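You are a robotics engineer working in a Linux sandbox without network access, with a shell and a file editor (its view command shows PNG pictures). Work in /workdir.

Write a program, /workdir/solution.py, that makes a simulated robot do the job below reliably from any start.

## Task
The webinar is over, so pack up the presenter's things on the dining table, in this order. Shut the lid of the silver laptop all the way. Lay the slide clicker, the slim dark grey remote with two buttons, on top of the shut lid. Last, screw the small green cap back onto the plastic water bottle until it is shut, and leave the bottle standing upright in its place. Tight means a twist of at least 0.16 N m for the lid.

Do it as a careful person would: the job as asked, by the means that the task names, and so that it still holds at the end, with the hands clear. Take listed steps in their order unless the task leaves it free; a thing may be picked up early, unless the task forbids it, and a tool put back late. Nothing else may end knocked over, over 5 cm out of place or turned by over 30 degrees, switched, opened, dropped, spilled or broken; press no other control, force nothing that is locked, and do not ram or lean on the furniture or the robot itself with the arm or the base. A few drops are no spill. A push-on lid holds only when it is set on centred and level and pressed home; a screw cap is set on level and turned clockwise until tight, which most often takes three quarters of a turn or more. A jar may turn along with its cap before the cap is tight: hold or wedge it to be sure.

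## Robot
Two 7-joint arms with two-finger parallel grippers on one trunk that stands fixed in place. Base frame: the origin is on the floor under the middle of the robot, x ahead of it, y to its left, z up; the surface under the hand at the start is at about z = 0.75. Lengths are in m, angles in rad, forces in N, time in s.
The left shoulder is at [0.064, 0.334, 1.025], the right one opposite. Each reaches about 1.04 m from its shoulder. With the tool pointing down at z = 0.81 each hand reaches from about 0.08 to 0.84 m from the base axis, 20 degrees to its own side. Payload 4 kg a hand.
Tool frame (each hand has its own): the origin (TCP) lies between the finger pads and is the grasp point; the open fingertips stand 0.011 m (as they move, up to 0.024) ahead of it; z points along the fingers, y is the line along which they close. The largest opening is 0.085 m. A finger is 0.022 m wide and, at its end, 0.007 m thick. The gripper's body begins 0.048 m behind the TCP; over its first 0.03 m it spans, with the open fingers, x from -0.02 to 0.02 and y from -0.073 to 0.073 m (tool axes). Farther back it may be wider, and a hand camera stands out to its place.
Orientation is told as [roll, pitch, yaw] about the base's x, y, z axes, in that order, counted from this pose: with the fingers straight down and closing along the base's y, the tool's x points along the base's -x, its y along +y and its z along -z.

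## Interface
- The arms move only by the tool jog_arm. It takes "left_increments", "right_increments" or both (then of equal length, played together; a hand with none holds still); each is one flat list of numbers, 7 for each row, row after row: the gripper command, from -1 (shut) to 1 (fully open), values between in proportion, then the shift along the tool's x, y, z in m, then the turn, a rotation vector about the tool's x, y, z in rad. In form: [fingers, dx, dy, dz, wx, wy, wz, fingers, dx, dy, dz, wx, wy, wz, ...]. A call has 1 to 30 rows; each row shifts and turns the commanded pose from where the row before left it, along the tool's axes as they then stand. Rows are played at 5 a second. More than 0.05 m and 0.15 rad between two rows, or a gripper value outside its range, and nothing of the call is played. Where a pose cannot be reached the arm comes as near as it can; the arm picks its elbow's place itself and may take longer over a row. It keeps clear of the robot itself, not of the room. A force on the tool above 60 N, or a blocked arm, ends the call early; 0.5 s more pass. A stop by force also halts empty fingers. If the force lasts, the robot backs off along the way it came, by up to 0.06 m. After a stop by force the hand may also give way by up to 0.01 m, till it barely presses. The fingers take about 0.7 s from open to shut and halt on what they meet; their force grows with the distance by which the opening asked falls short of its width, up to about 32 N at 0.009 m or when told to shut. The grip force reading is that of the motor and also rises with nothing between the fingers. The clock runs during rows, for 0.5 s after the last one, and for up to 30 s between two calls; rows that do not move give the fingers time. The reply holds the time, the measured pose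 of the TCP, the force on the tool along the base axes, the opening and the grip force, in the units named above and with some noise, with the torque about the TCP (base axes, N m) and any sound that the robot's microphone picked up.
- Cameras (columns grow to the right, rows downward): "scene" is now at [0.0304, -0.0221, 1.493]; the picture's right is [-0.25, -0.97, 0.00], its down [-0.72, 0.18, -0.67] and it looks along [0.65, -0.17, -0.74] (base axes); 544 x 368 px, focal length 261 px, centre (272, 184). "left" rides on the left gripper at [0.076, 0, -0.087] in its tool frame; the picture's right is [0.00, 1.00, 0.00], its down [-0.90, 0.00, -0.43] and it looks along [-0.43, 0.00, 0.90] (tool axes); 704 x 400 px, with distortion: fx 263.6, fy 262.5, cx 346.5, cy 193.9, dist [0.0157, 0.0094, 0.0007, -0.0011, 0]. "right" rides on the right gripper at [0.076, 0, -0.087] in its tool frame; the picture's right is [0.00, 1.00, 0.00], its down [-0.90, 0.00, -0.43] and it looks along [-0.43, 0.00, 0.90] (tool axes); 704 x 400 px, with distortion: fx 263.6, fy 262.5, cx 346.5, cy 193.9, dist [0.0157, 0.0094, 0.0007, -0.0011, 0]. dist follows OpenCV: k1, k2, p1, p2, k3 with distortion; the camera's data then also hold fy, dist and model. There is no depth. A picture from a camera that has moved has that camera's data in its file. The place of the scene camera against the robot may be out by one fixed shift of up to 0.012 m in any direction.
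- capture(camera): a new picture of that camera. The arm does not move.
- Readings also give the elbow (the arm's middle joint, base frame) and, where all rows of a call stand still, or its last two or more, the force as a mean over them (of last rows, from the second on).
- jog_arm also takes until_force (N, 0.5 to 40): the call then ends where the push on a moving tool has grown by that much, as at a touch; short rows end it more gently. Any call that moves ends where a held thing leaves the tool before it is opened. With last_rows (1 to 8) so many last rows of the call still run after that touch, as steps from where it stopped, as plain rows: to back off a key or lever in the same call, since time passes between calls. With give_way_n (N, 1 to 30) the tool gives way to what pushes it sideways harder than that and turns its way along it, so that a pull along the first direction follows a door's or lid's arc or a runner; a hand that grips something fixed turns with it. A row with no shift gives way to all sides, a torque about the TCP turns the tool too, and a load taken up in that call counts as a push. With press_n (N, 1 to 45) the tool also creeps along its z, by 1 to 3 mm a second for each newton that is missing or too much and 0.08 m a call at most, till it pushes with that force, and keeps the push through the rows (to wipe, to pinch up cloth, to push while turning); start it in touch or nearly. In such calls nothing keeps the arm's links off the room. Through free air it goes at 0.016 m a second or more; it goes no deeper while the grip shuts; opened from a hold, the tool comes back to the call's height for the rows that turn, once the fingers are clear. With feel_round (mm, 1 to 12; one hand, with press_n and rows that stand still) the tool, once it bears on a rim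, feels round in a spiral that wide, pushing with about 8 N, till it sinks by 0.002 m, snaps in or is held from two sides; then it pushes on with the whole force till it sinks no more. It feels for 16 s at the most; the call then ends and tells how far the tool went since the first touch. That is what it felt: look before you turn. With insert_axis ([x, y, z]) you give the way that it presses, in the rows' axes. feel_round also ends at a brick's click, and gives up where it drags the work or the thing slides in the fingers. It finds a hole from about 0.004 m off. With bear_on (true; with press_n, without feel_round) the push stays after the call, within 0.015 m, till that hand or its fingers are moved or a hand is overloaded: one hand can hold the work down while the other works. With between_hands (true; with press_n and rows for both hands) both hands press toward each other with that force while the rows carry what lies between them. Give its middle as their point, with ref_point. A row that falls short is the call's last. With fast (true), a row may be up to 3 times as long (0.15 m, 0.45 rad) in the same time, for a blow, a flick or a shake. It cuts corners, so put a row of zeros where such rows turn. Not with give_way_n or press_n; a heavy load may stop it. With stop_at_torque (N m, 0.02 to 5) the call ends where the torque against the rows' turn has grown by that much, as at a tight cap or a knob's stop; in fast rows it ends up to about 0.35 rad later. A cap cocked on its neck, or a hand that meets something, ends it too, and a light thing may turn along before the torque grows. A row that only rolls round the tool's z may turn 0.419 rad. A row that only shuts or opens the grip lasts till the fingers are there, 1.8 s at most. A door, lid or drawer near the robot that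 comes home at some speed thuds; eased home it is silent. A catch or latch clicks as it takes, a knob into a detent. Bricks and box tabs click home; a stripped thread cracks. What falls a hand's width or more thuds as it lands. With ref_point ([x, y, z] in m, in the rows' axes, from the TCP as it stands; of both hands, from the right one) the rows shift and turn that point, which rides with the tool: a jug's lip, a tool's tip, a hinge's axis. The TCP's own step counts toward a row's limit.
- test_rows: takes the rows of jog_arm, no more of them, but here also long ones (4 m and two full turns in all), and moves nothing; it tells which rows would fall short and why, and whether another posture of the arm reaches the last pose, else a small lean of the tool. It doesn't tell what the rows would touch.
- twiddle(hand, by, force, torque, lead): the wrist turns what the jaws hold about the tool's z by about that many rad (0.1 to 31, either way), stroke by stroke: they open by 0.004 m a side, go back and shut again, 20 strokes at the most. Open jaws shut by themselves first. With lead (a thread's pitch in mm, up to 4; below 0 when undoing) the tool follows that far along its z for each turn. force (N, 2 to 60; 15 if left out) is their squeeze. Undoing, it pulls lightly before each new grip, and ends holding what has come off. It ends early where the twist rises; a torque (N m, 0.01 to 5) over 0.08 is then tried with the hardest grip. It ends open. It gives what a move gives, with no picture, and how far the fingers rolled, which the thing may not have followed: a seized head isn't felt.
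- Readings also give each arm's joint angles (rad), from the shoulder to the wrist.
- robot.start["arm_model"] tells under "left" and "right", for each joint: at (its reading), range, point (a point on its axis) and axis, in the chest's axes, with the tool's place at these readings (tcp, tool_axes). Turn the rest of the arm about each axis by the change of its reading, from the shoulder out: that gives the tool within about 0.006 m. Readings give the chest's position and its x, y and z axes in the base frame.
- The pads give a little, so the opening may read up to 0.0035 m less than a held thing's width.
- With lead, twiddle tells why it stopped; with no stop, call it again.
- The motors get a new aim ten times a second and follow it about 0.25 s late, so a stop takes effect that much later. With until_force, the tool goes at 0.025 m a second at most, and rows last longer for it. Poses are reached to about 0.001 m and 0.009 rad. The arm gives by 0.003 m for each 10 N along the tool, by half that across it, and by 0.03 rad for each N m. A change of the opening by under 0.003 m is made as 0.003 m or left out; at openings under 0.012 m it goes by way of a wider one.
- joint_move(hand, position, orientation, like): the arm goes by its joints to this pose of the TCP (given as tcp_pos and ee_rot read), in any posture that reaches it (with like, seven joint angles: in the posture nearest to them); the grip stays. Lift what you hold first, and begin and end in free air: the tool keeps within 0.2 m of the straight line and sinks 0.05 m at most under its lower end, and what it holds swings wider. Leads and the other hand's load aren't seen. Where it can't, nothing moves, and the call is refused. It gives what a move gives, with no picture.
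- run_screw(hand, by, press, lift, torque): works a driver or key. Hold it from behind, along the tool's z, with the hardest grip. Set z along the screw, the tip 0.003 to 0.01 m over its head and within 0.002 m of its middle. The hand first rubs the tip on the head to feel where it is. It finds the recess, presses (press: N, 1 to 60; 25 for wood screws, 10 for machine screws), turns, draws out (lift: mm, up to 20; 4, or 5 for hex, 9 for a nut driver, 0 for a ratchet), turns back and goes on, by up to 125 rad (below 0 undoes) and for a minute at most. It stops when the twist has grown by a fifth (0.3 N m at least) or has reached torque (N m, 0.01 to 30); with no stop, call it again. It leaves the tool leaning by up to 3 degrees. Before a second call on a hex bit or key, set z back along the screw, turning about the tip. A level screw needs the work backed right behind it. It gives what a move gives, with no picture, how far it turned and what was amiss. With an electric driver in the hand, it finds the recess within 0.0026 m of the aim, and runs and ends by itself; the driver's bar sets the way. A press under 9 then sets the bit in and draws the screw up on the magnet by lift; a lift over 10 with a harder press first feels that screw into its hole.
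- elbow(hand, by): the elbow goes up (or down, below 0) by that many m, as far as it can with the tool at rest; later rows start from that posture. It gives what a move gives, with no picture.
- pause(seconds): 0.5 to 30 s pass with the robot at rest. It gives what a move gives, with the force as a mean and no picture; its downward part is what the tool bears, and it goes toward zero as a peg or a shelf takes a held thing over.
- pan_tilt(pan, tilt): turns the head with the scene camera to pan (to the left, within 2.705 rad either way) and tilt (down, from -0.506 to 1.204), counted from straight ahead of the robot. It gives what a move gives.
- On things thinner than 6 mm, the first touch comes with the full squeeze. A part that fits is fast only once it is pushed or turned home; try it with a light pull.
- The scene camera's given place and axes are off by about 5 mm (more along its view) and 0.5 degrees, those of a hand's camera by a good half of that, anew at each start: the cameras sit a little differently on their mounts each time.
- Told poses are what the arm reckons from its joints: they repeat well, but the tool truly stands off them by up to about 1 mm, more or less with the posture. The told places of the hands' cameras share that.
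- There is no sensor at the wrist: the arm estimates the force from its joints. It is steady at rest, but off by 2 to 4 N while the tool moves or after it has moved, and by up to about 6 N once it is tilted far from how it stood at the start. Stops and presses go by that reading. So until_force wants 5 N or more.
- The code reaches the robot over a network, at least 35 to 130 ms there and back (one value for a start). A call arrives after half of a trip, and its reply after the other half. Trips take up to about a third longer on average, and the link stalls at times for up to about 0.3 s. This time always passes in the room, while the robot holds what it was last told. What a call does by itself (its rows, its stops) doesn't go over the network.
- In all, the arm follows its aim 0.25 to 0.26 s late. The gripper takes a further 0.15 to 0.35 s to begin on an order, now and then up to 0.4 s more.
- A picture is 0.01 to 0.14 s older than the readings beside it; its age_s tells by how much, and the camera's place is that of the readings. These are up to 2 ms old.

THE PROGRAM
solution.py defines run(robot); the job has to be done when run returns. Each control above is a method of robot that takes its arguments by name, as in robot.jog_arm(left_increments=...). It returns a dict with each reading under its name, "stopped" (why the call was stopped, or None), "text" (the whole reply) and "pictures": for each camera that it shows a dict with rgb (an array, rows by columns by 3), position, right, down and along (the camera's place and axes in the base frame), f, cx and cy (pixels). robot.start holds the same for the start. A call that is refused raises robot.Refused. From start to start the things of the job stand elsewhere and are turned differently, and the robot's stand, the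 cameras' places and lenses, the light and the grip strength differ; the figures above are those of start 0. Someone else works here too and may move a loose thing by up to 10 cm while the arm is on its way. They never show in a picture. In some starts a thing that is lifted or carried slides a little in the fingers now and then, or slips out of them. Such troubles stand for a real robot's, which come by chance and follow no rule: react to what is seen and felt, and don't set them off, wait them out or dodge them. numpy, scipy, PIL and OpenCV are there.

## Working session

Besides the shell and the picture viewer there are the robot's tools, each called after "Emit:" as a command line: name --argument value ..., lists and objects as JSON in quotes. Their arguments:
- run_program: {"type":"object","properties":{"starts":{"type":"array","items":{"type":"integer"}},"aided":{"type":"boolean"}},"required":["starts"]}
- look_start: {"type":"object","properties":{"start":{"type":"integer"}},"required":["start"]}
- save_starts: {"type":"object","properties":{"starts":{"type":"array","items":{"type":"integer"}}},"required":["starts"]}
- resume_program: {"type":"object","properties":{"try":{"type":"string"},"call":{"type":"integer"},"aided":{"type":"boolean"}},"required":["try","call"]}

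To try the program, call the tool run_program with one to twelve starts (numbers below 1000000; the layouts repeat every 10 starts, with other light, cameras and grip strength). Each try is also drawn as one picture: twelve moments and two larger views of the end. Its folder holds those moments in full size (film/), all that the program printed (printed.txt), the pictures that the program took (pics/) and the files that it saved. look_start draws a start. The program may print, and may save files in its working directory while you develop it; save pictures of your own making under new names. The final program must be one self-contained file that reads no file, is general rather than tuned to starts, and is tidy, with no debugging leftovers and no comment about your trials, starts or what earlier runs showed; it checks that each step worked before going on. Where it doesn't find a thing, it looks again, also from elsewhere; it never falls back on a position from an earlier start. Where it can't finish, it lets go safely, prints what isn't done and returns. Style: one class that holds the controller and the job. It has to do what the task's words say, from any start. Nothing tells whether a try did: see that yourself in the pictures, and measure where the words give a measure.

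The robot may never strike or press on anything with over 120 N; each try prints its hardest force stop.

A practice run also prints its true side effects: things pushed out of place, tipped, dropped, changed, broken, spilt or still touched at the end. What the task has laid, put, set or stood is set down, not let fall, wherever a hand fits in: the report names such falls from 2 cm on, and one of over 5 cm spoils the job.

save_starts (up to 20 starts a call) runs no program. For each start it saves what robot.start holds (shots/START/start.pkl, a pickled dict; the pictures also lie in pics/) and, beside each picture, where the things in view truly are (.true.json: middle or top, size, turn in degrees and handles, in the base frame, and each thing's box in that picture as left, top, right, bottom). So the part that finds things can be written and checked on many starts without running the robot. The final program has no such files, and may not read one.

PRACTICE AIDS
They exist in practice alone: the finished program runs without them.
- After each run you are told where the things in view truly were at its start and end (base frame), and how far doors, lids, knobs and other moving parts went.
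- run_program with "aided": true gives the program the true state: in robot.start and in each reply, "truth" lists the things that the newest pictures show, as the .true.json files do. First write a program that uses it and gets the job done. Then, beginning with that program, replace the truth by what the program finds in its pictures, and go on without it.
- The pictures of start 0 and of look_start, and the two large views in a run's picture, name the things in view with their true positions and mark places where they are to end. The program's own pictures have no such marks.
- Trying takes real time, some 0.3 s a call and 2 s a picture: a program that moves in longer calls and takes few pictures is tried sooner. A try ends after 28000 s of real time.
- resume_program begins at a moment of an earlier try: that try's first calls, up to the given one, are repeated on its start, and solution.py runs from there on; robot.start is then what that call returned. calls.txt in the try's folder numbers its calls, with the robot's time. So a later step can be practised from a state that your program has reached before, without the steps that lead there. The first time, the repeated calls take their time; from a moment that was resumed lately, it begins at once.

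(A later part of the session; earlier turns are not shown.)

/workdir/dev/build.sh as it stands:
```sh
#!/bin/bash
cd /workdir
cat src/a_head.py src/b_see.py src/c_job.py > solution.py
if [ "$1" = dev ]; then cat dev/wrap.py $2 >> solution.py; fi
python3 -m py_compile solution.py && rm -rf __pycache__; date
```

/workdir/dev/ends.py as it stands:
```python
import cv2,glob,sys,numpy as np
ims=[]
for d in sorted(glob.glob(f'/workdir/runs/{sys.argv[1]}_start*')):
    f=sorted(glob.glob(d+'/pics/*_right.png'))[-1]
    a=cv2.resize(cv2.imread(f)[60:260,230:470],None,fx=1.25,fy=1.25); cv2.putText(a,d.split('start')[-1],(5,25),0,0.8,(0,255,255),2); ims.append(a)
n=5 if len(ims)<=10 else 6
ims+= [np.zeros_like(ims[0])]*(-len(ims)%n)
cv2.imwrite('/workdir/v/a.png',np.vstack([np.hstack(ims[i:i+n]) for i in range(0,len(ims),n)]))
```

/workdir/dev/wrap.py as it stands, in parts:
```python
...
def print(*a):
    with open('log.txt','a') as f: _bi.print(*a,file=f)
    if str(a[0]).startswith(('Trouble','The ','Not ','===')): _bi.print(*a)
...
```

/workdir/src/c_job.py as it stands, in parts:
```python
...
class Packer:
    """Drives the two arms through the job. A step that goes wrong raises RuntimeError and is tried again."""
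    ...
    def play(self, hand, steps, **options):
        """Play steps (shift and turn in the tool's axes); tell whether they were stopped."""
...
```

Emit:
run_program --starts '[2010,2121,2232,2343,2454,2565,2676,2787,2898,2909]'

```text
start 2010: the program ran to its end; ended at 228 s after 129 calls; force stops 0; side effects: none; picture: runs/052_start2010/film.png
truly, at the start (base frame, m): laptop lid middle [0.595, -0.029, 0.872], turned to 101.5 degrees (shut 0.0, open 105.0); slide clicker middle [0.333, -0.296, 0.759], turned -71.0 degrees; laptop middle [0.667, 0.099, 0.759], turned 151.0 degrees; water bottle middle [0.626, -0.427, 0.856], turned -165.0 degrees; power key middle [0.51, 0.083, 0.765], slid to -0.0 (shut 0.0, open 0.002); left mouse button middle [0.345, 0.109, 0.771], slid to -0.0 (shut 0.0, open 0.001); delete key middle [0.523, 0.095, 0.765], slid to -0.0 (shut 0.0, open 0.002); backslash key middle [0.528, 0.115, 0.765], slid to -0.0 (shut 0.0, open 0.002); mouse wheel middle [0.332, 0.118, 0.772], turned to 0.0 degrees (shut 0.0, open 360.0); louder key middle [0.528, 0.073, 0.765], slid to -0.0 (shut 0.0, open 0.002); enter key middle [0.543, 0.128, 0.765], slid to -0.0 (shut 0.0, open 0.002); right bracket key middle [0.544, 0.105, 0.765], slid to -0.0 (shut 0.0, open 0.002); computer mouse middle [0.346, 0.139, 0.768], turned 146.0 degrees; equals key middle [0.543, 0.084, 0.765], slid to -0.0 (shut 0.0, open 0.002); right mouse button middle [0.319, 0.126, 0.771], slid to -0.0 (shut 0.0, open 0.001); quieter key middle [0.545, 0.063, 0.765], slid to -0.0 (shut 0.0, open 0.002)
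truly, at the end (base frame, m): laptop lid middle [0.665, 0.093, 0.77], turned to -0.0 degrees (shut 0.0, open 105.0); slide clicker middle [0.667, 0.093, 0.782], turned 61.0 degrees; laptop middle [0.668, 0.099, 0.758], turned 151.0 degrees; water bottle middle [0.626, -0.427, 0.856], turned -166.0 degrees; lid middle [0.626, -0.427, 0.96], turned -140.0 degrees; mouse pad middle [0.374, 0.152, 0.762], turned 0.0 degrees
truly, parts that move: laptop lid turns from 0 (shut) to 105 (open) degrees: 101.5 at the start, -0 to 101.5 on the way, -0 at the end; power key slides from 0 (shut) to 2 (open) mm: -0 at the start, -0 to -0 on the way, -0 at the end; left mouse button slides from 0 (shut) to 1 (open) mm: -0 at the start, -0 to -0 on the way, -0 at the end; delete key slides from 0 (shut) to 2 (open) mm: -0 at the start, -0 to -0 on the way, -0 at the end; backslash key slides from 0 (shut) to 2 (open) mm: -0 at the start, -0 to -0 on the way, -0 at the end; mouse wheel turns from 0 (shut) to 360 (open) degrees: 0 at the start, 0 to 0 on the way, 0 at the end; louder key slides from 0 (shut) to 2 (open) mm: -0 at the start, -0 to -0 on the way, -0 at the end; enter key slides from 0 (shut) to 2 (open) mm: -0 at the start, -0 to -0 on the way, -0 at the end
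The cap is tight after 0.80 turns, at 0.45 N m.
The laptop is shut, the clicker lies on it and the bottle is closed.

start 2121: the program ran to its end; ended at 209 s after 116 calls; force stops 0; side effects: none; picture: runs/052_start2121/film.png
truly, at the start (base frame, m): laptop lid middle [0.695, 0.021, 0.872], turned to 101.5 degrees (shut 0.0, open 105.0); slide clicker middle [0.472, -0.219, 0.759], turned 168.0 degrees; laptop middle [0.767, 0.149, 0.759], turned 151.0 degrees; water bottle middle [0.625, -0.282, 0.856], turned -162.0 degrees; mouse wheel middle [0.432, 0.168, 0.772], turned to 0.0 degrees (shut 0.0, open 360.0); left mouse button middle [0.445, 0.159, 0.771], slid to -0.0 (shut 0.0, open 0.001); right mouse button middle [0.419, 0.176, 0.771], slid to -0.0 (shut 0.0, open 0.001); computer mouse middle [0.446, 0.189, 0.768], turned 146.0 degrees; mouse pad middle [0.474, 0.202, 0.762], turned 0.0 degrees; power key middle [0.61, 0.133, 0.765], slid to -0.0 (shut 0.0, open 0.002); clicker next button middle [0.443, -0.213, 0.768], slid to -0.0 (shut 0.0, open 0.002); delete key middle [0.623, 0.145, 0.765], slid to -0.0 (shut 0.0, open 0.002); clicker back button middle [0.466, -0.218, 0.768], slid to -0.0 (shut 0.0, open 0.002); louder key middle [0.628, 0.123, 0.765], slid to -0.0 (shut 0.0, open 0.002); backslash key middle [0.628, 0.165, 0.765], slid to -0.0 (shut 0.0, open 0.002); equals key middle [0.643, 0.134, 0.765], slid to -0.0 (shut 0.0, open 0.002)
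truly, at the end (base frame, m): laptop lid middle [0.765, 0.143, 0.77], turned to -0.0 degrees (shut 0.0, open 105.0); slide clicker middle [0.73, 0.152, 0.782], turned -119.0 degrees; laptop middle [0.768, 0.149, 0.758], turned 151.0 degrees; water bottle middle [0.624, -0.283, 0.856], turned -162.0 degrees; right mouse button middle [0.419, 0.176, 0.771], slid to -0.0 (shut 0.0, open 0.001); computer mouse middle [0.446, 0.189, 0.768], turned 146.0 degrees; mouse pad middle [0.474, 0.202, 0.762], turned 0.0 degrees; left mouse button middle [0.445, 0.159, 0.771], slid to -0.0 (shut 0.0, open 0.001)
truly, parts that move: laptop lid turns from 0 (shut) to 105 (open) degrees: 101.5 at the start, -0 to 101.5 on the way, -0 at the end; mouse wheel turns from 0 (shut) to 360 (open) degrees: 0 at the start, 0 to 0 on the way, 0 at the end; left mouse button slides from 0 (shut) to 1 (open) mm: -0 at the start, -0 to -0 on the way, -0 at the end; right mouse button slides from 0 (shut) to 1 (open) mm: -0 at the start, -0 to -0 on the way, -0 at the end; power key slides from 0 (shut) to 2 (open) mm: -0 at the start, -0 to -0 on the way, -0 at the end; clicker next button slides from 0 (shut) to 2 (open) mm: -0 at the start, -0 to -0 on the way, -0 at the end; delete key slides from 0 (shut) to 2 (open) mm: -0 at the start, -0 to -0 on the way, -0 at the end; clicker back button slides from 0 (shut) to 2 (open) mm: -0 at the start, -0 to -0 on the way, -0 at the end
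The cap is tight after 0.75 turns, at 0.53 N m.
The laptop is shut, the clicker lies on it and the bottle is closed.

start 2232: the program ran to its end; ended at 238 s after 120 calls; force stops 0; side effects: none; picture: runs/052_start2232/film.png
truly, at the start (base frame, m): laptop lid middle [0.645, 0.021, 0.872], turned to 101.5 degrees (shut 0.0, open 105.0); slide clicker middle [0.373, 0.01, 0.759], turned -48.0 degrees; laptop middle [0.717, 0.149, 0.759], turned 151.0 degrees; water bottle middle [0.504, -0.447, 0.856], turned -140.0 degrees; right mouse button middle [0.369, 0.176, 0.771], slid to -0.0 (shut 0.0, open 0.001); left mouse button middle [0.395, 0.159, 0.771], slid to -0.0 (shut 0.0, open 0.001); computer mouse middle [0.396, 0.189, 0.768], turned 146.0 degrees; clicker back button middle [0.377, 0.006, 0.768], slid to -0.0 (shut 0.0, open 0.002); clicker next button middle [0.393, -0.012, 0.768], slid to -0.0 (shut 0.0, open 0.002); mouse pad middle [0.424, 0.202, 0.762], turned 0.0 degrees; power key middle [0.56, 0.133, 0.765], slid to -0.0 (shut 0.0, open 0.002); delete key middle [0.573, 0.145, 0.765], slid to -0.0 (shut 0.0, open 0.002); louder key middle [0.578, 0.123, 0.765], slid to -0.0 (shut 0.0, open 0.002); backslash key middle [0.578, 0.165, 0.765], slid to -0.0 (shut 0.0, open 0.002)
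truly, at the end (base frame, m): laptop lid middle [0.715, 0.143, 0.77], turned to -0.0 degrees (shut 0.0, open 105.0); slide clicker middle [0.72, 0.141, 0.782], turned 60.0 degrees; laptop middle [0.718, 0.149, 0.758], turned 151.0 degrees; water bottle middle [0.504, -0.447, 0.856], turned -140.0 degrees; lid middle [0.504, -0.447, 0.96], turned -148.0 degrees; mouse pad middle [0.424, 0.202, 0.762], turned 0.0 degrees; computer mouse middle [0.396, 0.189, 0.768], turned 146.0 degrees; right mouse button middle [0.369, 0.176, 0.771], slid to -0.0 (shut 0.0, open 0.001); mouse wheel middle [0.382, 0.168, 0.772], turned to 0.0 degrees (shut 0.0, open 360.0); left mouse button middle [0.395, 0.159, 0.771], slid to -0.0 (shut 0.0, open 0.001)
truly, parts that move: laptop lid turns from 0 (shut) to 105 (open) degrees: 101.5 at the start, -0 to 101.5 on the way, -0 at the end; right mouse button slides from 0 (shut) to 1 (open) mm: -0 at the start, -0 to -0 on the way, -0 at the end; left mouse button slides from 0 (shut) to 1 (open) mm: -0 at the start, -0 to -0 on the way, -0 at the end; clicker back button slides from 0 (shut) to 2 (open) mm: -0 at the start, -0 to -0 on the way, -0 at the end; clicker next button slides from 0 (shut) to 2 (open) mm: -0 at the start, -0 to -0 on the way, -0 at the end; power key slides from 0 (shut) to 2 (open) mm: -0 at the start, -0 to -0 on the way, -0 at the end; delete key slides from 0 (shut) to 2 (open) mm: -0 at the start, -0 to -0 on the way, -0 at the end; louder key slides from 0 (shut) to 2 (open) mm: -0 at the start, -0 to -0 on the way, -0 at the end
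The cap is tight after 0.76 turns, at 0.72 N m.
The laptop is shut, the clicker lies on it and the bottle is closed.

start 2343: the program ran to its end; ended at 246 s after 134 calls; force stops 0; side effects: none; picture: runs/052_start2343/film.png
truly, at the start (base frame, m): laptop lid middle [0.645, 0.021, 0.872], turned to 101.5 degrees (shut 0.0, open 105.0); slide clicker middle [0.545, -0.113, 0.759], turned -72.0 degrees; laptop middle [0.717, 0.149, 0.759], turned 151.0 degrees; water bottle middle [0.658, -0.116, 0.856], turned 135.0 degrees; right mouse button middle [0.369, 0.176, 0.771], slid to -0.0 (shut 0.0, open 0.001); left mouse button middle [0.395, 0.159, 0.771], slid to -0.0 (shut 0.0, open 0.001); computer mouse middle [0.396, 0.189, 0.768], turned 146.0 degrees
truly, at the end (base frame, m): laptop lid middle [0.715, 0.143, 0.77], turned to -0.0 degrees (shut 0.0, open 105.0); slide clicker middle [0.731, 0.176, 0.782], turned -118.0 degrees; laptop middle [0.718, 0.149, 0.758], turned 151.0 degrees; water bottle middle [0.656, -0.114, 0.856], turned 129.0 degrees; mouse pad middle [0.424, 0.202, 0.762], turned 0.0 degrees; computer mouse middle [0.396, 0.189, 0.768], turned 146.0 degrees; right mouse button middle [0.369, 0.176, 0.771], slid to -0.0 (shut 0.0, open 0.001); left mouse button middle [0.395, 0.159, 0.771], slid to -0.0 (shut 0.0, open 0.001)
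truly, parts that move: laptop lid turns from 0 (shut) to 105 (open) degrees: 101.5 at the start, -0 to 101.5 on the way, -0 at the end; right mouse button slides from 0 (shut) to 1 (open) mm: -0 at the start, -0 to -0 on the way, -0 at the end; left mouse button slides from 0 (shut) to 1 (open) mm: -0 at the start, -0 to -0 on the way, -0 at the end; clicker back button slides from 0 (shut) to 2 (open) mm: -0 at the start, -0 to -0 on the way, -0 at the end; clicker next button slides from 0 (shut) to 2 (open) mm: -0 at the start, -0 to -0 on the way, -0 at the end; f10 key slides from 0 (shut) to 2 (open) mm: -0 at the start, -0 to -0 on the way, -0 at the end; quieter key slides from 0 (shut) to 2 (open) mm: -0 at the start, -0 to -0 on the way, -0 at the end; f9 key slides from 0 (shut) to 2 (open) mm: -0 at the start, -0 to -0 on the way, -0 at the end
The cap is tight after 0.80 turns, at 0.44 N m.
The laptop is shut, the clicker lies on it and the bottle is closed.

start 2454: the program ran to its end; ended at 337 s after 189 calls; force stops 0; side effects: none; picture: runs/052_start2454/film.png
truly, at the start (base frame, m): laptop lid middle [0.645, 0.071, 0.872], turned to 101.5 degrees (shut 0.0, open 105.0); slide clicker middle [0.531, -0.075, 0.759], turned 46.0 degrees; laptop middle [0.717, 0.199, 0.759], turned 151.0 degrees; water bottle middle [0.668, -0.239, 0.856], turned 54.0 degrees; lid middle [0.45, -0.1, 0.756], turned 0.0 degrees; clicker back button middle [0.535, -0.071, 0.768], slid to -0.0 (shut 0.0, open 0.002); left mouse button middle [0.395, 0.209, 0.771], slid to -0.0 (shut 0.0, open 0.001); mouse wheel middle [0.382, 0.218, 0.772], turned to 0.0 degrees (shut 0.0, open 360.0); right mouse button middle [0.369, 0.226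, 0.771], slid to -0.0 (shut 0.0, open 0.001); clicker next button middle [0.552, -0.053, 0.768], slid to -0.0 (shut 0.0, open 0.002); computer mouse middle [0.396, 0.239, 0.768], turned 146.0 degrees; mouse pad middle [0.424, 0.252, 0.762], turned 0.0 degrees; power key middle [0.56, 0.183, 0.765], slid to -0.0 (shut 0.0, open 0.002); delete key middle [0.573, 0.195, 0.765], slid to -0.0 (shut 0.0, open 0.002); louder key middle [0.578, 0.173, 0.765], slid to -0.0 (shut 0.0, open 0.002); backslash key middle [0.578, 0.215, 0.765], slid to -0.0 (shut 0.0, open 0.002)
truly, at the end (base frame, m): laptop lid middle [0.715, 0.193, 0.77], turned to -0.0 degrees (shut 0.0, open 105.0); slide clicker middle [0.718, 0.19, 0.782], turned 62.0 degrees; laptop middle [0.718, 0.199, 0.758], turned 151.0 degrees; water bottle middle [0.668, -0.239, 0.856], turned 54.0 degrees; computer mouse middle [0.396, 0.239, 0.768], turned 146.0 degrees; mouse pad middle [0.424, 0.252, 0.762], turned 0.0 degrees; right mouse button middle [0.369, 0.226, 0.771], slid to -0.0 (shut 0.0, open 0.001); left mouse button middle [0.395, 0.209, 0.771], slid to -0.0 (shut 0.0, open 0.001)
truly, parts that move: laptop lid turns from 0 (shut) to 105 (open) degrees: 101.5 at the start, -0 to 101.5 on the way, -0 at the end; clicker back button slides from 0 (shut) to 2 (open) mm: -0 at the start, -0 to -0 on the way, -0 at the end; left mouse button slides from 0 (shut) to 1 (open) mm: -0 at the start, -0 to -0 on the way, -0 at the end; mouse wheel turns from 0 (shut) to 360 (open) degrees: 0 at the start, 0 to 0 on the way, 0 at the end; right mouse button slides from 0 (shut) to 1 (open) mm: -0 at the start, -0 to -0 on the way, -0 at the end; clicker next button slides from 0 (shut) to 2 (open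) mm: -0 at the start, -0 to -0 on the way, -0 at the end; power key slides from 0 (shut) to 2 (open) mm: -0 at the start, -0 to -0 on the way, -0 at the end; delete key slides from 0 (shut) to 2 (open) mm: -0 at the start, -0 to -0 on the way, -0 at the end
Trouble: the cap slipped out of the fingers.
The cap is tight after 0.75 turns, at 0.60 N m.
The laptop is shut, the clicker lies on it and the bottle is closed.

start 2565: the program ran to its end; ended at 232 s after 128 calls; force stops 0; side effects: none; picture: runs/052_start2565/film.png
truly, at the start (base frame, m): laptop lid middle [0.645, 0.071, 0.872], turned to 101.5 degrees (shut 0.0, open 105.0); slide clicker middle [0.464, -0.229, 0.759], turned -19.0 degrees; laptop middle [0.717, 0.199, 0.759], turned 151.0 degrees; water bottle middle [0.665, -0.183, 0.856], turned 46.0 degrees; clicker back button middle [0.47, -0.231, 0.768], slid to -0.0 (shut 0.0, open 0.002); clicker next button middle [0.492, -0.239, 0.768], slid to -0.0 (shut 0.0, open 0.002); lid middle [0.45, -0.1, 0.756], turned 0.0 degrees
truly, at the end (base frame, m): laptop lid middle [0.715, 0.193, 0.77], turned to -0.0 degrees (shut 0.0, open 105.0); slide clicker middle [0.716, 0.191, 0.782], turned 61.0 degrees; laptop middle [0.718, 0.199, 0.758], turned 151.0 degrees; water bottle middle [0.665, -0.183, 0.856], turned 46.0 degrees; computer mouse middle [0.396, 0.239, 0.768], turned 146.0 degrees; mouse pad middle [0.424, 0.252, 0.762], turned 0.0 degrees; right mouse button middle [0.369, 0.226, 0.771], slid to -0.0 (shut 0.0, open 0.001); left mouse button middle [0.395, 0.209, 0.771], slid to -0.0 (shut 0.0, open 0.001)
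truly, parts that move: laptop lid turns from 0 (shut) to 105 (open) degrees: 101.5 at the start, -0 to 101.5 on the way, -0 at the end; clicker back button slides from 0 (shut) to 2 (open) mm: -0 at the start, -0 to -0 on the way, -0 at the end; clicker next button slides from 0 (shut) to 2 (open) mm: -0 at the start, -0 to -0 on the way, -0 at the end; left mouse button slides from 0 (shut) to 1 (open) mm: -0 at the start, -0 to -0 on the way, -0 at the end; right mouse button slides from 0 (shut) to 1 (open) mm: -0 at the start, -0 to -0 on the way, -0 at the end; power key slides from 0 (shut) to 2 (open) mm: -0 at the start, -0 to -0 on the way, -0 at the end; backslash key slides from 0 (shut) to 2 (open) mm: -0 at the start, -0 to -0 on the way, -0 at the end; f10 key slides from 0 (shut) to 2 (open) mm: -0 at the start, -0 to -0 on the way, -0 at the end
The cap is tight after 0.80 turns, at 0.50 N m.
The laptop is shut, the clicker lies on it and the bottle is closed.

start 2676: the program ran to its end; ended at 367 s after 205 calls; force stops 0; side effects: none; picture: runs/052_start2676/film.png
truly, at the start (base frame, m): laptop lid middle [0.645, 0.071, 0.872], turned to 101.5 degrees (shut 0.0, open 105.0); slide clicker middle [0.463, -0.203, 0.759], turned 15.0 degrees; laptop middle [0.717, 0.199, 0.759], turned 151.0 degrees; water bottle middle [0.621, -0.199, 0.856], turned -89.0 degrees; clicker back button middle [0.469, -0.201, 0.768], slid to -0.0 (shut 0.0, open 0.002); left mouse button middle [0.395, 0.209, 0.771], slid to -0.0 (shut 0.0, open 0.001); right mouse button middle [0.369, 0.226, 0.771], slid to -0.0 (shut 0.0, open 0.001)
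truly, at the end (base frame, m): laptop lid middle [0.715, 0.193, 0.77], turned to -0.0 degrees (shut 0.0, open 105.0); slide clicker middle [0.711, 0.195, 0.782], turned 60.0 degrees; laptop middle [0.718, 0.199, 0.758], turned 151.0 degrees; water bottle middle [0.622, -0.199, 0.856], turned -88.0 degrees; computer mouse middle [0.396, 0.239, 0.768], turned 146.0 degrees; mouse pad middle [0.424, 0.252, 0.762], turned 0.0 degrees; right mouse button middle [0.369, 0.226, 0.771], slid to -0.0 (shut 0.0, open 0.001); left mouse button middle [0.395, 0.209, 0.771], slid to -0.0 (shut 0.0, open 0.001)
truly, parts that move: laptop lid turns from 0 (shut) to 105 (open) degrees: 101.5 at the start, -0 to 101.5 on the way, -0 at the end; clicker back button slides from 0 (shut) to 2 (open) mm: -0 at the start, -0 to -0 on the way, -0 at the end; left mouse button slides from 0 (shut) to 1 (open) mm: -0 at the start, -0 to -0 on the way, -0 at the end; right mouse button slides from 0 (shut) to 1 (open) mm: -0 at the start, -0 to -0 on the way, -0 at the end; clicker next button slides from 0 (shut) to 2 (open) mm: -0 at the start, -0 to -0 on the way, -0 at the end; quieter key slides from 0 (shut) to 2 (open) mm: -0 at the start, -0 to -0 on the way, -0 at the end; f10 key slides from 0 (shut) to 2 (open) mm: -0 at the start, -0 to -0 on the way, -0 at the end; louder key slides from 0 (shut) to 2 (open) mm: -0 at the start, -0 to -0 on the way, -0 at the end
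The cap is tight after 0.80 turns, at 0.55 N m.
The laptop is shut, the clicker lies on it and the bottle is closed.

start 2787: the program ran to its end; ended at 249 s after 131 calls; force stops 0; side effects: none; picture: runs/052_start2787/film.png
truly, at the start (base frame, m): laptop lid middle [0.645, 0.071, 0.872], turned to 101.5 degrees (shut 0.0, open 105.0); slide clicker middle [0.403, -0.171, 0.759], turned -153.0 degrees; laptop middle [0.717, 0.199, 0.759], turned 151.0 degrees; water bottle middle [0.494, -0.364, 0.856], turned -93.0 degrees; clicker next button middle [0.376, -0.184, 0.768], slid to -0.0 (shut 0.0, open 0.002); clicker back button middle [0.398, -0.174, 0.768], slid to -0.0 (shut 0.0, open 0.002); left mouse button middle [0.395, 0.209, 0.771], slid to -0.0 (shut 0.0, open 0.001); mouse wheel middle [0.382, 0.218, 0.772], turned to 0.0 degrees (shut 0.0, open 360.0); right mouse button middle [0.369, 0.226, 0.771], slid to -0.0 (shut 0.0, open 0.001); computer mouse middle [0.396, 0.239, 0.768], turned 146.0 degrees; power key middle [0.56, 0.183, 0.765], slid to -0.0 (shut 0.0, open 0.002); lid middle [0.45, -0.1, 0.756], turned 0.0 degrees; louder key middle [0.578, 0.173, 0.765], slid to -0.0 (shut 0.0, open 0.002); delete key middle [0.573, 0.195, 0.765], slid to -0.0 (shut 0.0, open 0.002); mouse pad middle [0.424, 0.252, 0.762], turned 0.0 degrees; backslash key middle [0.578, 0.215, 0.765], slid to -0.0 (shut 0.0, open 0.002)
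truly, at the end (base frame, m): laptop lid middle [0.715, 0.193, 0.77], turned to -0.0 degrees (shut 0.0, open 105.0); slide clicker middle [0.719, 0.187, 0.782], turned -119.0 degrees; laptop middle [0.718, 0.199, 0.758], turned 151.0 degrees; water bottle middle [0.494, -0.364, 0.856], turned -103.0 degrees; lid middle [0.494, -0.364, 0.96], turned -152.0 degrees; computer mouse middle [0.396, 0.239, 0.768], turned 146.0 degrees; mouse pad middle [0.424, 0.252, 0.762], turned 0.0 degrees; right mouse button middle [0.369, 0.226, 0.771], slid to -0.0 (shut 0.0, open 0.001); left mouse button middle [0.395, 0.209, 0.771], slid to -0.0 (shut 0.0, open 0.001)
truly, parts that move: laptop lid turns from 0 (shut) to 105 (open) degrees: 101.5 at the start, -0 to 101.5 on the way, -0 at the end; clicker next button slides from 0 (shut) to 2 (open) mm: -0 at the start, -0 to -0 on the way, -0 at the end; clicker back button slides from 0 (shut) to 2 (open) mm: -0 at the start, -0 to -0 on the way, -0 at the end; left mouse button slides from 0 (shut) to 1 (open) mm: -0 at the start, -0 to -0 on the way, -0 at the end; mouse wheel turns from 0 (shut) to 360 (open) degrees: 0 at the start, 0 to 0 on the way, 0 at the end; right mouse button slides from 0 (shut) to 1 (open) mm: -0 at the start, -0 to -0 on the way, -0 at the end; power key slides from 0 (shut) to 2 (open) mm: -0 at the start, -0 to -0 on the way, -0 at the end; louder key slides from 0 (shut) to 2 (open) mm: -0 at the start, -0 to -0 on the way, -0 at the end
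The cap is tight after 0.80 turns, at 0.42 N m.
The laptop is shut, the clicker lies on it and the bottle is closed.

start 2898: the program ran to its end; ended at 219 s after 124 calls; force stops 0; side effects: none; picture: runs/052_start2898/film.png
truly, at the start (base frame, m): laptop lid middle [0.645, 0.021, 0.872], turned to 101.5 degrees (shut 0.0, open 105.0); slide clicker middle [0.425, -0.039, 0.759], turned -72.0 degrees; laptop middle [0.717, 0.149, 0.759], turned 151.0 degrees; water bottle middle [0.625, -0.315, 0.856], turned 27.0 degrees; left mouse button middle [0.395, 0.159, 0.771], slid to -0.0 (shut 0.0, open 0.001); mouse wheel middle [0.382, 0.168, 0.772], turned to 0.0 degrees (shut 0.0, open 360.0); right mouse button middle [0.369, 0.176, 0.771], slid to -0.0 (shut 0.0, open 0.001); computer mouse middle [0.396, 0.189, 0.768], turned 146.0 degrees; lid middle [0.45, -0.15, 0.756], turned 0.0 degrees; clicker next button middle [0.434, -0.068, 0.768], slid to -0.0 (shut 0.0, open 0.002); mouse pad middle [0.424, 0.202, 0.762], turned 0.0 degrees; power key middle [0.56, 0.133, 0.765], slid to -0.0 (shut 0.0, open 0.002); delete key middle [0.573, 0.145, 0.765], slid to -0.0 (shut 0.0, open 0.002); clicker back button middle [0.427, -0.045, 0.768], slid to -0.0 (shut 0.0, open 0.002); louder key middle [0.578, 0.123, 0.765], slid to -0.0 (shut 0.0, open 0.002); backslash key middle [0.578, 0.165, 0.765], slid to -0.0 (shut 0.0, open 0.002)
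truly, at the end (base frame, m): laptop lid middle [0.715, 0.143, 0.77], turned to -0.0 degrees (shut 0.0, open 105.0); slide clicker middle [0.715, 0.142, 0.782], turned -119.0 degrees; laptop middle [0.718, 0.149, 0.758], turned 151.0 degrees; water bottle middle [0.628, -0.315, 0.856], turned 26.0 degrees; mouse pad middle [0.424, 0.202, 0.762], turned 0.0 degrees; computer mouse middle [0.396, 0.189, 0.768], turned 146.0 degrees; right mouse button middle [0.369, 0.176, 0.771], slid to -0.0 (shut 0.0, open 0.001); left mouse button middle [0.395, 0.159, 0.771], slid to -0.0 (shut 0.0, open 0.001); lid middle [0.628, -0.315, 0.96], turned -133.0 degrees
truly, parts that move: laptop lid turns from 0 (shut) to 105 (open) degrees: 101.5 at the start, -0 to 101.5 on the way, -0 at the end; left mouse button slides from 0 (shut) to 1 (open) mm: -0 at the start, -0 to -0 on the way, -0 at the end; mouse wheel turns from 0 (shut) to 360 (open) degrees: 0 at the start, 0 to 0 on the way, 0 at the end; right mouse button slides from 0 (shut) to 1 (open) mm: -0 at the start, -0 to -0 on the way, -0 at the end; clicker next button slides from 0 (shut) to 2 (open) mm: -0 at the start, -0 to -0 on the way, -0 at the end; power key slides from 0 (shut) to 2 (open) mm: -0 at the start, -0 to -0 on the way, -0 at the end; delete key slides from 0 (shut) to 2 (open) mm: -0 at the start, -0 to -0 on the way, -0 at the end; clicker back button slides from 0 (shut) to 2 (open) mm: -0 at the start, -0 to -0 on the way, -0 at the end
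The cap is tight after 0.80 turns, at 0.58 N m.
The laptop is shut, the clicker lies on it and the bottle is closed.

start 2909: the program ran to its end; ended at 269 s after 137 calls; force stops 0; side effects: none; picture: runs/052_start2909/film.png
truly, at the start (base frame, m): laptop lid middle [0.695, 0.021, 0.872], turned to 101.5 degrees (shut 0.0, open 105.0); slide clicker middle [0.464, -0.257, 0.759], turned -60.0 degrees; laptop middle [0.767, 0.149, 0.759], turned 151.0 degrees; water bottle middle [0.468, -0.389, 0.856], turned 163.0 degrees; clicker back button middle [0.467, -0.262, 0.768], slid to -0.0 (shut 0.0, open 0.002); clicker next button middle [0.479, -0.283, 0.768], slid to -0.0 (shut 0.0, open 0.002); lid middle [0.5, -0.15, 0.756], turned 0.0 degrees; mouse wheel middle [0.432, 0.168, 0.772], turned to 0.0 degrees (shut 0.0, open 360.0); right mouse button middle [0.419, 0.176, 0.771], slid to -0.0 (shut 0.0, open 0.001); left mouse button middle [0.445, 0.159, 0.771], slid to -0.0 (shut 0.0, open 0.001); computer mouse middle [0.446, 0.189, 0.768], turned 146.0 degrees
truly, at the end (base frame, m): laptop lid middle [0.765, 0.143, 0.77], turned to -0.0 degrees (shut 0.0, open 105.0); slide clicker middle [0.73, 0.153, 0.782], turned 61.0 degrees; laptop middle [0.768, 0.149, 0.758], turned 151.0 degrees; water bottle middle [0.468, -0.389, 0.856], turned 163.0 degrees; lid middle [0.468, -0.389, 0.96], turned -140.0 degrees; right mouse button middle [0.419, 0.176, 0.771], slid to -0.0 (shut 0.0, open 0.001); computer mouse middle [0.446, 0.189, 0.768], turned 146.0 degrees; mouse pad middle [0.474, 0.202, 0.762], turned 0.0 degrees; mouse wheel middle [0.432, 0.168, 0.772], turned to 0.0 degrees (shut 0.0, open 360.0);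 left mouse button middle [0.445, 0.159, 0.771], slid to -0.0 (shut 0.0, open 0.001)
truly, parts that move: laptop lid turns from 0 (shut) to 105 (open) degrees: 101.5 at the start, -0 to 101.5 on the way, -0 at the end; clicker back button slides from 0 (shut) to 2 (open) mm: -0 at the start, -0 to -0 on the way, -0 at the end; clicker next button slides from 0 (shut) to 2 (open) mm: -0 at the start, -0 to -0 on the way, -0 at the end; mouse wheel turns from 0 (shut) to 360 (open) degrees: 0 at the start, 0 to 0 on the way, 0 at the end; right mouse button slides from 0 (shut) to 1 (open) mm: -0 at the start, -0 to -0 on the way, -0 at the end; left mouse button slides from 0 (shut) to 1 (open) mm: -0 at the start, -0 to -0 on the way, -0 at the end; quieter key slides from 0 (shut) to 2 (open) mm: -0 at the start, -0 to -0 on the way, -0 at the end; f10 key slides from 0 (shut) to 2 (open) mm: -0 at the start, -0 to -0 on the way, -0 at the end
The cap is tight after 0.80 turns, at 0.59 N m.
The laptop is shut, the clicker lies on it and the bottle is closed.
```

```bash
cd /workdir; python3 dev/ends.py 052; for s in 2121 2454; do tail -22 runs/052_start$s/calls.txt | tr '\n' ';'; echo; done; cat dev/x_tight.py
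```

```text
95 166.8 s pause;96 167.6 s jog_arm;97 168.6 s pause;98 169.3 s jog_arm;99 170.4 s pause;100 171.1 s jog_arm;101 172.2 s pause;102 172.9 s jog_arm;103 174.0 s pause;104 176.1 s jog_arm;105 177.4 s jog_arm;106 178.6 s jog_arm;107 181.2 s jog_arm;108 183.5 s elbow;109 188.7 s jog_arm;110 190.2 s jog_arm;111 198.5 s joint_move;112 199.2 s jog_arm;113 200.3 s pause;114 200.4 s capture;115 207.8 s jog_arm;116 209.0 s jog_arm;
168 295.4 s pause;169 296.2 s jog_arm;170 297.3 s pause;171 298.1 s jog_arm;172 299.2 s pause;173 300.1 s jog_arm;174 301.3 s pause;175 302.1 s jog_arm;176 303.2 s pause;177 305.0 s jog_arm;178 306.4 s jog_arm;179 307.6 s jog_arm;180 310.4 s jog_arm;181 312.8 s elbow;182 317.3 s jog_arm;183 318.1 s jog_arm;184 326.5 s joint_move;185 327.3 s jog_arm;186 328.4 s pause;187 328.5 s capture;188 336.3 s jog_arm;189 337.3 s jog_arm;
def _main(log):
    P=Packer(log)
    P.asked_gap['right']=0.0; P.held['right']='cap'
    def show():
        first=P.now['right_wrist_torque']; P.now=log.pause(seconds=0.5)
        print('===',P.now['right_tcp_pos'][2],P.now['right_ee_rot'][2],'T',first[2],P.now['right_wrist_torque'][2],'left',P.now['left_wrist_torque'][2],P.now['right_joint angles'][6],'F',P.now['right_contact_force'])
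    show()
    for k in range(14):
        P.play('right',[(0,0,0,0,0,0.03)]); show()
        if P.now['right_wrist_torque'][2]>0.95: break
    log.capture(camera='right'); t=log.truth; print('===',t['lid']['centre'],t['lid']['yaw'],t['water bottle']['yaw'])
```

View /workdir/v/a.png

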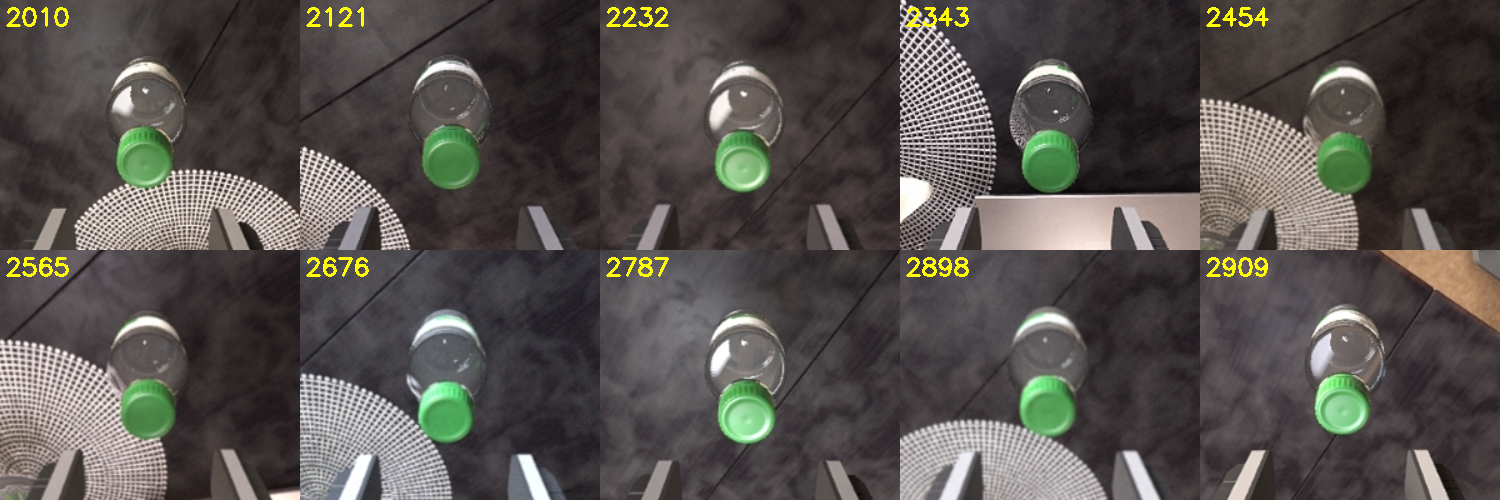

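```bash
cd /workdir && cat > dev/x_tight.py <<'EOF'
MAXCALLS=60
def _main(log):
    P=Packer(log)
    P.asked_gap['right']=0.0; P.held['right']='cap'
    def truth():
        log.capture(camera='right'); t=log.truth; print('===',t['lid']['centre'],t['lid']['yaw'],t['water bottle']['yaw'])
    def show():
        a=[]
        for _ in range(2): P.now=log.pause(seconds=0.5); a.append((P.now['right_wrist_torque'][2],P.now['left_wrist_torque'][2]))
        print('===',P.now['right_tcp_pos'][2],P.now['right_ee_rot'][2],a)
    show(); truth()
    for k in range(7):
        P.play('right',[(0,0,0,0,0,0.05)]); show()
    truth()
EOF
dev/build.sh dev dev/x_tight.py
```

```text
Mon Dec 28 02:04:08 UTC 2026
```

Emit:
resume_program --try "052_start2121" --call 103 --aided true

```text
start 2121: the program ran to its end; ended at 196 s after 25 calls; force stops 0; side effects: water bottle is still touched; water bottle/cap is still touched; picture: runs/053_start2121/film.png
truly, at the start (base frame, m): laptop lid middle [0.695, 0.021, 0.872], turned to 101.5 degrees (shut 0.0, open 105.0); slide clicker middle [0.472, -0.219, 0.759], turned 168.0 degrees; laptop middle [0.767, 0.149, 0.759], turned 151.0 degrees; water bottle middle [0.625, -0.282, 0.856], turned -162.0 degrees; mouse wheel middle [0.432, 0.168, 0.772], turned to 0.0 degrees (shut 0.0, open 360.0); left mouse button middle [0.445, 0.159, 0.771], slid to -0.0 (shut 0.0, open 0.001); right mouse button middle [0.419, 0.176, 0.771], slid to -0.0 (shut 0.0, open 0.001); computer mouse middle [0.446, 0.189, 0.768], turned 146.0 degrees; mouse pad middle [0.474, 0.202, 0.762], turned 0.0 degrees; power key middle [0.61, 0.133, 0.765], slid to -0.0 (shut 0.0, open 0.002); clicker next button middle [0.443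, -0.213, 0.768], slid to -0.0 (shut 0.0, open 0.002); delete key middle [0.623, 0.145, 0.765], slid to -0.0 (shut 0.0, open 0.002); clicker back button middle [0.466, -0.218, 0.768], slid to -0.0 (shut 0.0, open 0.002); louder key middle [0.628, 0.123, 0.765], slid to -0.0 (shut 0.0, open 0.002); backslash key middle [0.628, 0.165, 0.765], slid to -0.0 (shut 0.0, open 0.002); equals key middle [0.643, 0.134, 0.765], slid to -0.0 (shut 0.0, open 0.002)
truly, at the end (base frame, m): laptop lid middle [0.765, 0.143, 0.77], turned to -0.0 degrees (shut 0.0, open 105.0); slide clicker middle [0.73, 0.152, 0.782], turned -119.0 degrees; laptop middle [0.768, 0.149, 0.758], turned 151.0 degrees; water bottle middle [0.624, -0.281, 0.857], turned -173.0 degrees; lid middle [0.625, -0.282, 0.96], turned -138.0 degrees; bright key middle [0.802, 0.026, 0.764], slid to -0.0 (shut 0.0, open 0.002); mute key middle [0.785, 0.036, 0.764], slid to -0.0 (shut 0.0, open 0.002); dim key middle [0.82, 0.017, 0.764], slid to -0.0 (shut 0.0, open 0.002); round placemat middle [0.966, -0.184, 0.751], turned 0.0 degrees; record key middle [0.768, 0.046, 0.764], slid to -0.0 (shut 0.0, open 0.002); escape key middle [0.837, 0.007, 0.764], slid to -0.0 (shut 0.0, open 0.002); live key middle [0.75, 0.055, 0.764], slid to -0.0 (shut 0.0, open 0.002); save key middle [0.733, 0.065, 0.764], slid to -0.0 (shut 0.0, open 0.002); home key middle [0.715, 0.075, 0.764], slid to -0.0 (shut 0.0, open 0.002); 2 key middle [0.812, 0.04, 0.764], slid to -0.0 (shut 0.0, open 0.002); 3 key middle [0.795, 0.05, 0.764], slid to -0.0 (shut 0.0, open 0.002)
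truly, parts that move: laptop lid turns from 0 (shut) to 105 (open) degrees: 101.5 at the start, -0 to 101.5 on the way, -0 at the end; mouse wheel turns from 0 (shut) to 360 (open) degrees: 0 at the start, 0 to 0 on the way, 0 at the end; left mouse button slides from 0 (shut) to 1 (open) mm: -0 at the start, -0 to -0 on the way, -0 at the end; right mouse button slides from 0 (shut) to 1 (open) mm: -0 at the start, -0 to -0 on the way, -0 at the end; power key slides from 0 (shut) to 2 (open) mm: -0 at the start, -0 to -0 on the way, -0 at the end; clicker next button slides from 0 (shut) to 2 (open) mm: -0 at the start, -0 to -0 on the way, -0 at the end; delete key slides from 0 (shut) to 2 (open) mm: -0 at the start, -0 to -0 on the way, -0 at the end; clicker back button slides from 0 (shut) to 2 (open) mm: -0 at the start, -0 to -0 on the way, -0 at the end
=== 0.9795 1.053 [(0.8, 0.24), (0.79, 0.24)]
=== [0.626, -0.283, 0.96] -128.0 -163.0
=== 0.9796 1.012 [(1.0, -0.1), (0.95, -0.04)]
=== 0.9796 0.962 [(0.99, -0.1), (0.97, -0.07)]
=== 0.9796 0.915 [(1.0, 0.01), (0.98, 0.01)]
=== 0.9797 0.864 [(0.85, 0.03), (0.84, 0.04)]
=== 0.9797 0.81 [(0.81, -0.02), (0.76, 0.01)]
=== 0.9797 0.764 [(0.85, -0.16), (0.84, -0.15)]
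=== 0.9798 0.71 [(0.78, -0.25), (0.78, -0.23)]
=== [0.625, -0.282, 0.96] -138.0 -173.0
```

Emit:
resume_program --try "052_start2454" --call 176 --aided true

```text
start 2454: the program ran to its end; ended at 328 s after 25 calls; force stops 0; side effects: water bottle is still touched; water bottle/cap is still touched; picture: runs/054_start2454/film.png
truly, at the start (base frame, m): laptop lid middle [0.645, 0.071, 0.872], turned to 101.5 degrees (shut 0.0, open 105.0); slide clicker middle [0.531, -0.075, 0.759], turned 46.0 degrees; laptop middle [0.717, 0.199, 0.759], turned 151.0 degrees; water bottle middle [0.668, -0.239, 0.856], turned 54.0 degrees; lid middle [0.45, -0.1, 0.756], turned 0.0 degrees; clicker back button middle [0.535, -0.071, 0.768], slid to -0.0 (shut 0.0, open 0.002); left mouse button middle [0.395, 0.209, 0.771], slid to -0.0 (shut 0.0, open 0.001); mouse wheel middle [0.382, 0.218, 0.772], turned to 0.0 degrees (shut 0.0, open 360.0); right mouse button middle [0.369, 0.226, 0.771], slid to -0.0 (shut 0.0, open 0.001); clicker next button middle [0.552, -0.053, 0.768], slid to -0.0 (shut 0.0, open 0.002); computer mouse middle [0.396, 0.239, 0.768], turned 146.0 degrees; mouse pad middle [0.424, 0.252, 0.762], turned 0.0 degrees; power key middle [0.56, 0.183, 0.765], slid to -0.0 (shut 0.0, open 0.002); delete key middle [0.573, 0.195, 0.765], slid to -0.0 (shut 0.0, open 0.002); louder key middle [0.578, 0.173, 0.765], slid to -0.0 (shut 0.0, open 0.002); backslash key middle [0.578, 0.215, 0.765], slid to -0.0 (shut 0.0, open 0.002)
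truly, at the end (base frame, m): laptop lid middle [0.715, 0.193, 0.77], turned to -0.0 degrees (shut 0.0, open 105.0); slide clicker middle [0.718, 0.19, 0.782], turned 62.0 degrees; laptop middle [0.718, 0.199, 0.758], turned 151.0 degrees; water bottle middle [0.668, -0.237, 0.857], turned 47.0 degrees; lid middle [0.668, -0.238, 0.96], turned -112.0 degrees; round placemat middle [0.916, -0.134, 0.751], turned 0.0 degrees; glass vase middle [0.947, -0.11, 0.806], turned 0.0 degrees; calla lily bunch middle [0.935, -0.111, 0.911], turned 0.0 degrees; escape key middle [0.787, 0.057, 0.764], slid to -0.0 (shut 0.0, open 0.002); dim key middle [0.77, 0.067, 0.764], slid to -0.0 (shut 0.0, open 0.002); bright key middle [0.752, 0.076, 0.764], slid to -0.0 (shut 0.0, open 0.002); microphone head middle [0.81, -0.54, 0.892], turned to 0.0 degrees (shut 0.0, open 60.0); mute key middle [0.735, 0.086, 0.764], slid to -0.0 (shut 0.0, open 0.002); desk microphone middle [0.81, -0.54, 0.813], turned 0.0 degrees; grave key middle [0.796, 0.072, 0.764], slid to -0.0 (shut 0.0, open 0.002); microphone mute button middle [0.776, -0.56, 0.767], slid to -0.0 (shut 0.0, open 0.002)
truly, parts that move: laptop lid turns from 0 (shut) to 105 (open) degrees: 101.5 at the start, -0 to 101.5 on the way, -0 at the end; clicker back button slides from 0 (shut) to 2 (open) mm: -0 at the start, -0 to -0 on the way, -0 at the end; left mouse button slides from 0 (shut) to 1 (open) mm: -0 at the start, -0 to -0 on the way, -0 at the end; mouse wheel turns from 0 (shut) to 360 (open) degrees: 0 at the start, 0 to 0 on the way, 0 at the end; right mouse button slides from 0 (shut) to 1 (open) mm: -0 at the start, -0 to -0 on the way, -0 at the end; clicker next button slides from 0 (shut) to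 2 (open) mm: -0 at the start, -0 to -0 on the way, -0 at the end; power key slides from 0 (shut) to 2 (open) mm: -0 at the start, -0 to -0 on the way, -0 at the end; delete key slides from 0 (shut) to 2 (open) mm: -0 at the start, -0 to -0 on the way, -0 at the end
=== 0.9782 1.113 [(0.56, -0.43), (0.53, -0.39)]
=== [0.669, -0.238, 0.96] -107.0 53.0
=== 0.9783 1.068 [(0.68, -0.4), (0.64, -0.37)]
=== 0.9783 1.021 [(0.81, -0.88), (0.8, -0.86)]
=== 0.9783 0.972 [(0.72, -0.67), (0.69, -0.64)]
=== 0.9781 0.927 [(0.92, -0.65), (0.9, -0.63)]
=== 0.9783 0.876 [(0.85, -0.49), (0.82, -0.49)]
=== 0.9783 0.82 [(0.79, -0.43), (0.77, -0.41)]
=== 0.9782 0.764 [(0.6, -0.33), (0.53, -0.28)]
=== [0.668, -0.238, 0.96] -113.0 47.0
```

```bash
cd /workdir && dev/build.sh final && cmp solution.py dev/final_v2.py && echo same
```

```text
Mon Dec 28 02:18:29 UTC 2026
same
```

```bash
cd /workdir; ls runs/052_start2676/pics | grep png | tr '\n' ' '; python3 - <<'EOF'
import cv2,glob,numpy as np
fs=sorted(glob.glob('/workdir/runs/052_start2676/pics/*.png'))
ims=[]
for f in fs[5:29]:
    a=cv2.resize(cv2.imread(f),(264,150)); cv2.putText(a,f.split('/')[-1][:-4],(3,15),0,0.5,(0,255,255),1); ims.append(a)
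ims+=[np.zeros_like(ims[0])]*(-len(ims)%6)
cv2.imwrite('/workdir/v/a.png',np.vstack([np.hstack(ims[i:i+6]) for i in range(0,len(ims),6)]))
EOF
```

```text
000_left.png 000_right.png 000_scene.png 004_right.png 009_left.png 020_left.png 025_left.png 029_left.png 044_left.png 050_right.png 053_right.png 065_right.png 081_right.png 092_right.png 097_right.png 100_right.png 111_right.png 126_right.png 137_right.png 141_right.png 145_right.png 155_right.png 159_right.png 163_right.png 167_right.png 171_right.png 174_right.png 238_right.png 
```

View /workdir/v/a.png

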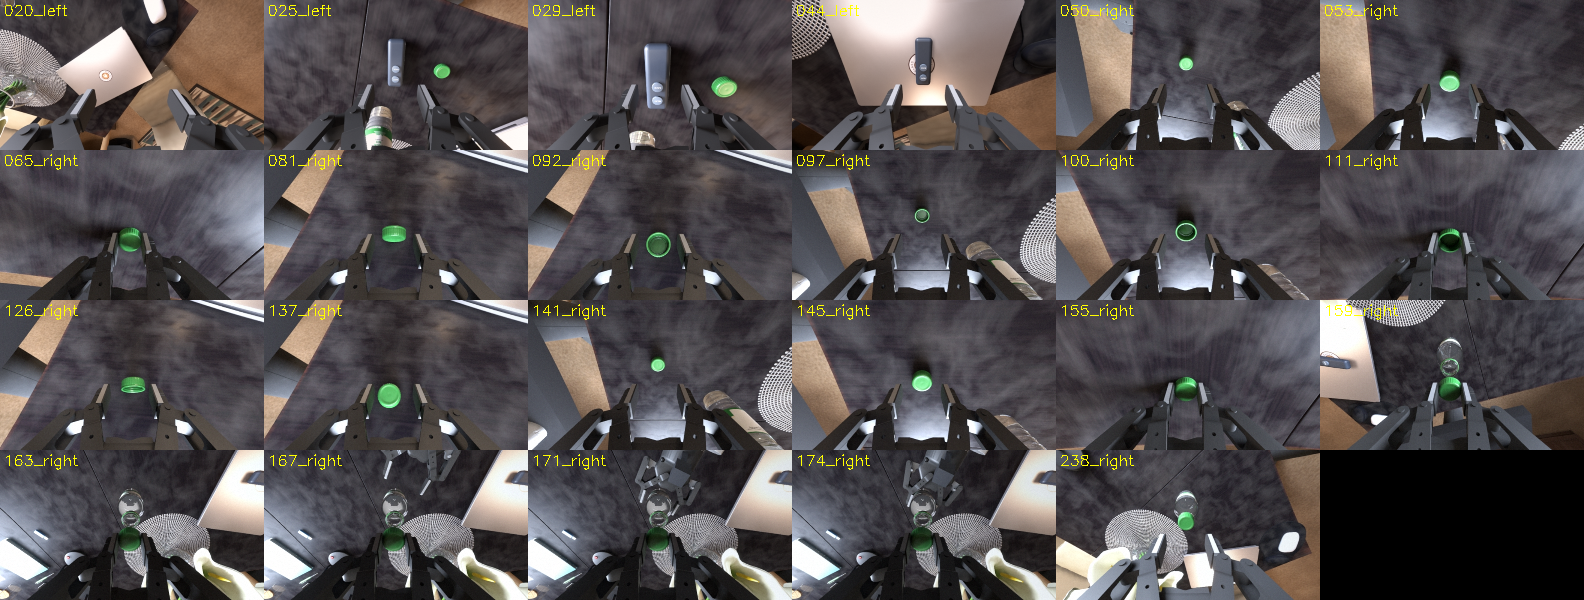

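```bash
cd /workdir && cat runs/052_start2676/pics/065_right.json | tr -d ' \n' | cut -c1-600; echo; cat dev/t17.py | head -40; python3 - <<'EOF'
import cv2,numpy as np
ims=[cv2.resize(cv2.imread(f'/workdir/runs/052_start2676/pics/{n}_right.png')[185:295,295:400],None,fx=4,fy=4,interpolation=cv2.INTER_CUBIC) for n in ('065','111','155')]
cv2.imwrite('/workdir/v/a.png',np.hstack(ims))
EOF
```

```text
{"position":[0.524,-0.0806,0.8636],"right":[0.2656,-0.9641,-0.0029],"down":[-0.8686,-0.2405,0.4334],"along":[-0.4185,-0.1125,-0.9012],"f":263.6,"cx":346.5,"cy":193.9,"fy":262.5,"dist":[0.0157,0.0094,0.0007,-0.0011,0],"model":"radial","age_s":0.042}

from ev import *
import os
from multiprocessing import Pool
rows=pickle.load(open('/workdir/data/caps.pkl','rb'))
def feats(a):
    k,c=a
    v=prepare(c,tool(c['read'],c['cam']),k==2); t=c['truth']['lid']
    if t['tilt'] not in (0,1,2,179,180): return None
    z=t['centre'][2]-CAP_HEIGHT/2
    p,s=match_cap(v,z,around(t['centre'],0.012))
    if len(p)==3 or s<0.5: return None
    lin=(v['rgb']/255.).astype(np.float32)**2.2
    v['matt']=np.log(np.maximum(lin[...,1]-lin[...,[0,2]].mean(2),0)+0.004)/2.2
    out=[]
    r,a=np.meshgrid(np.arange(0,0.0171,0.0005),np.linspace(0,2*np.pi,48,endpoint=False))
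    for L in ('light','matt'):
        P,_=read(v,L,laid_out(r*np.cos(a),r*np.sin(a),(*p,0.),z+CAP_HEIGHT))
        rim=P[:,27:33].max(1); ins=P[:,16:24].mean(1); mid=P[:,:22].mean()
        out+=[np.median(rim-ins),np.median(rim)-mid, np.median(rim-P[:,14:26].min(1))]
    return (k,t['tilt']>90,c['id'],out)
with Pool(4) as pool: R=[r for r in pool.map(feats,[(k,c) for row in rows for k,c in enumerate(row)]) if r]
for k in range(3):
    print('view',k)
    for h in (0,1):
        A=np.array([r[3] for r in R if r[0]==k and r[1]==h]); print(' hollow' if h else ' upright',len(A),'min',A.min(0).round(2),'max',A.max(0).round(2))
pickle.dump(R,open('/workdir/data/capf.pkl','wb'))
```

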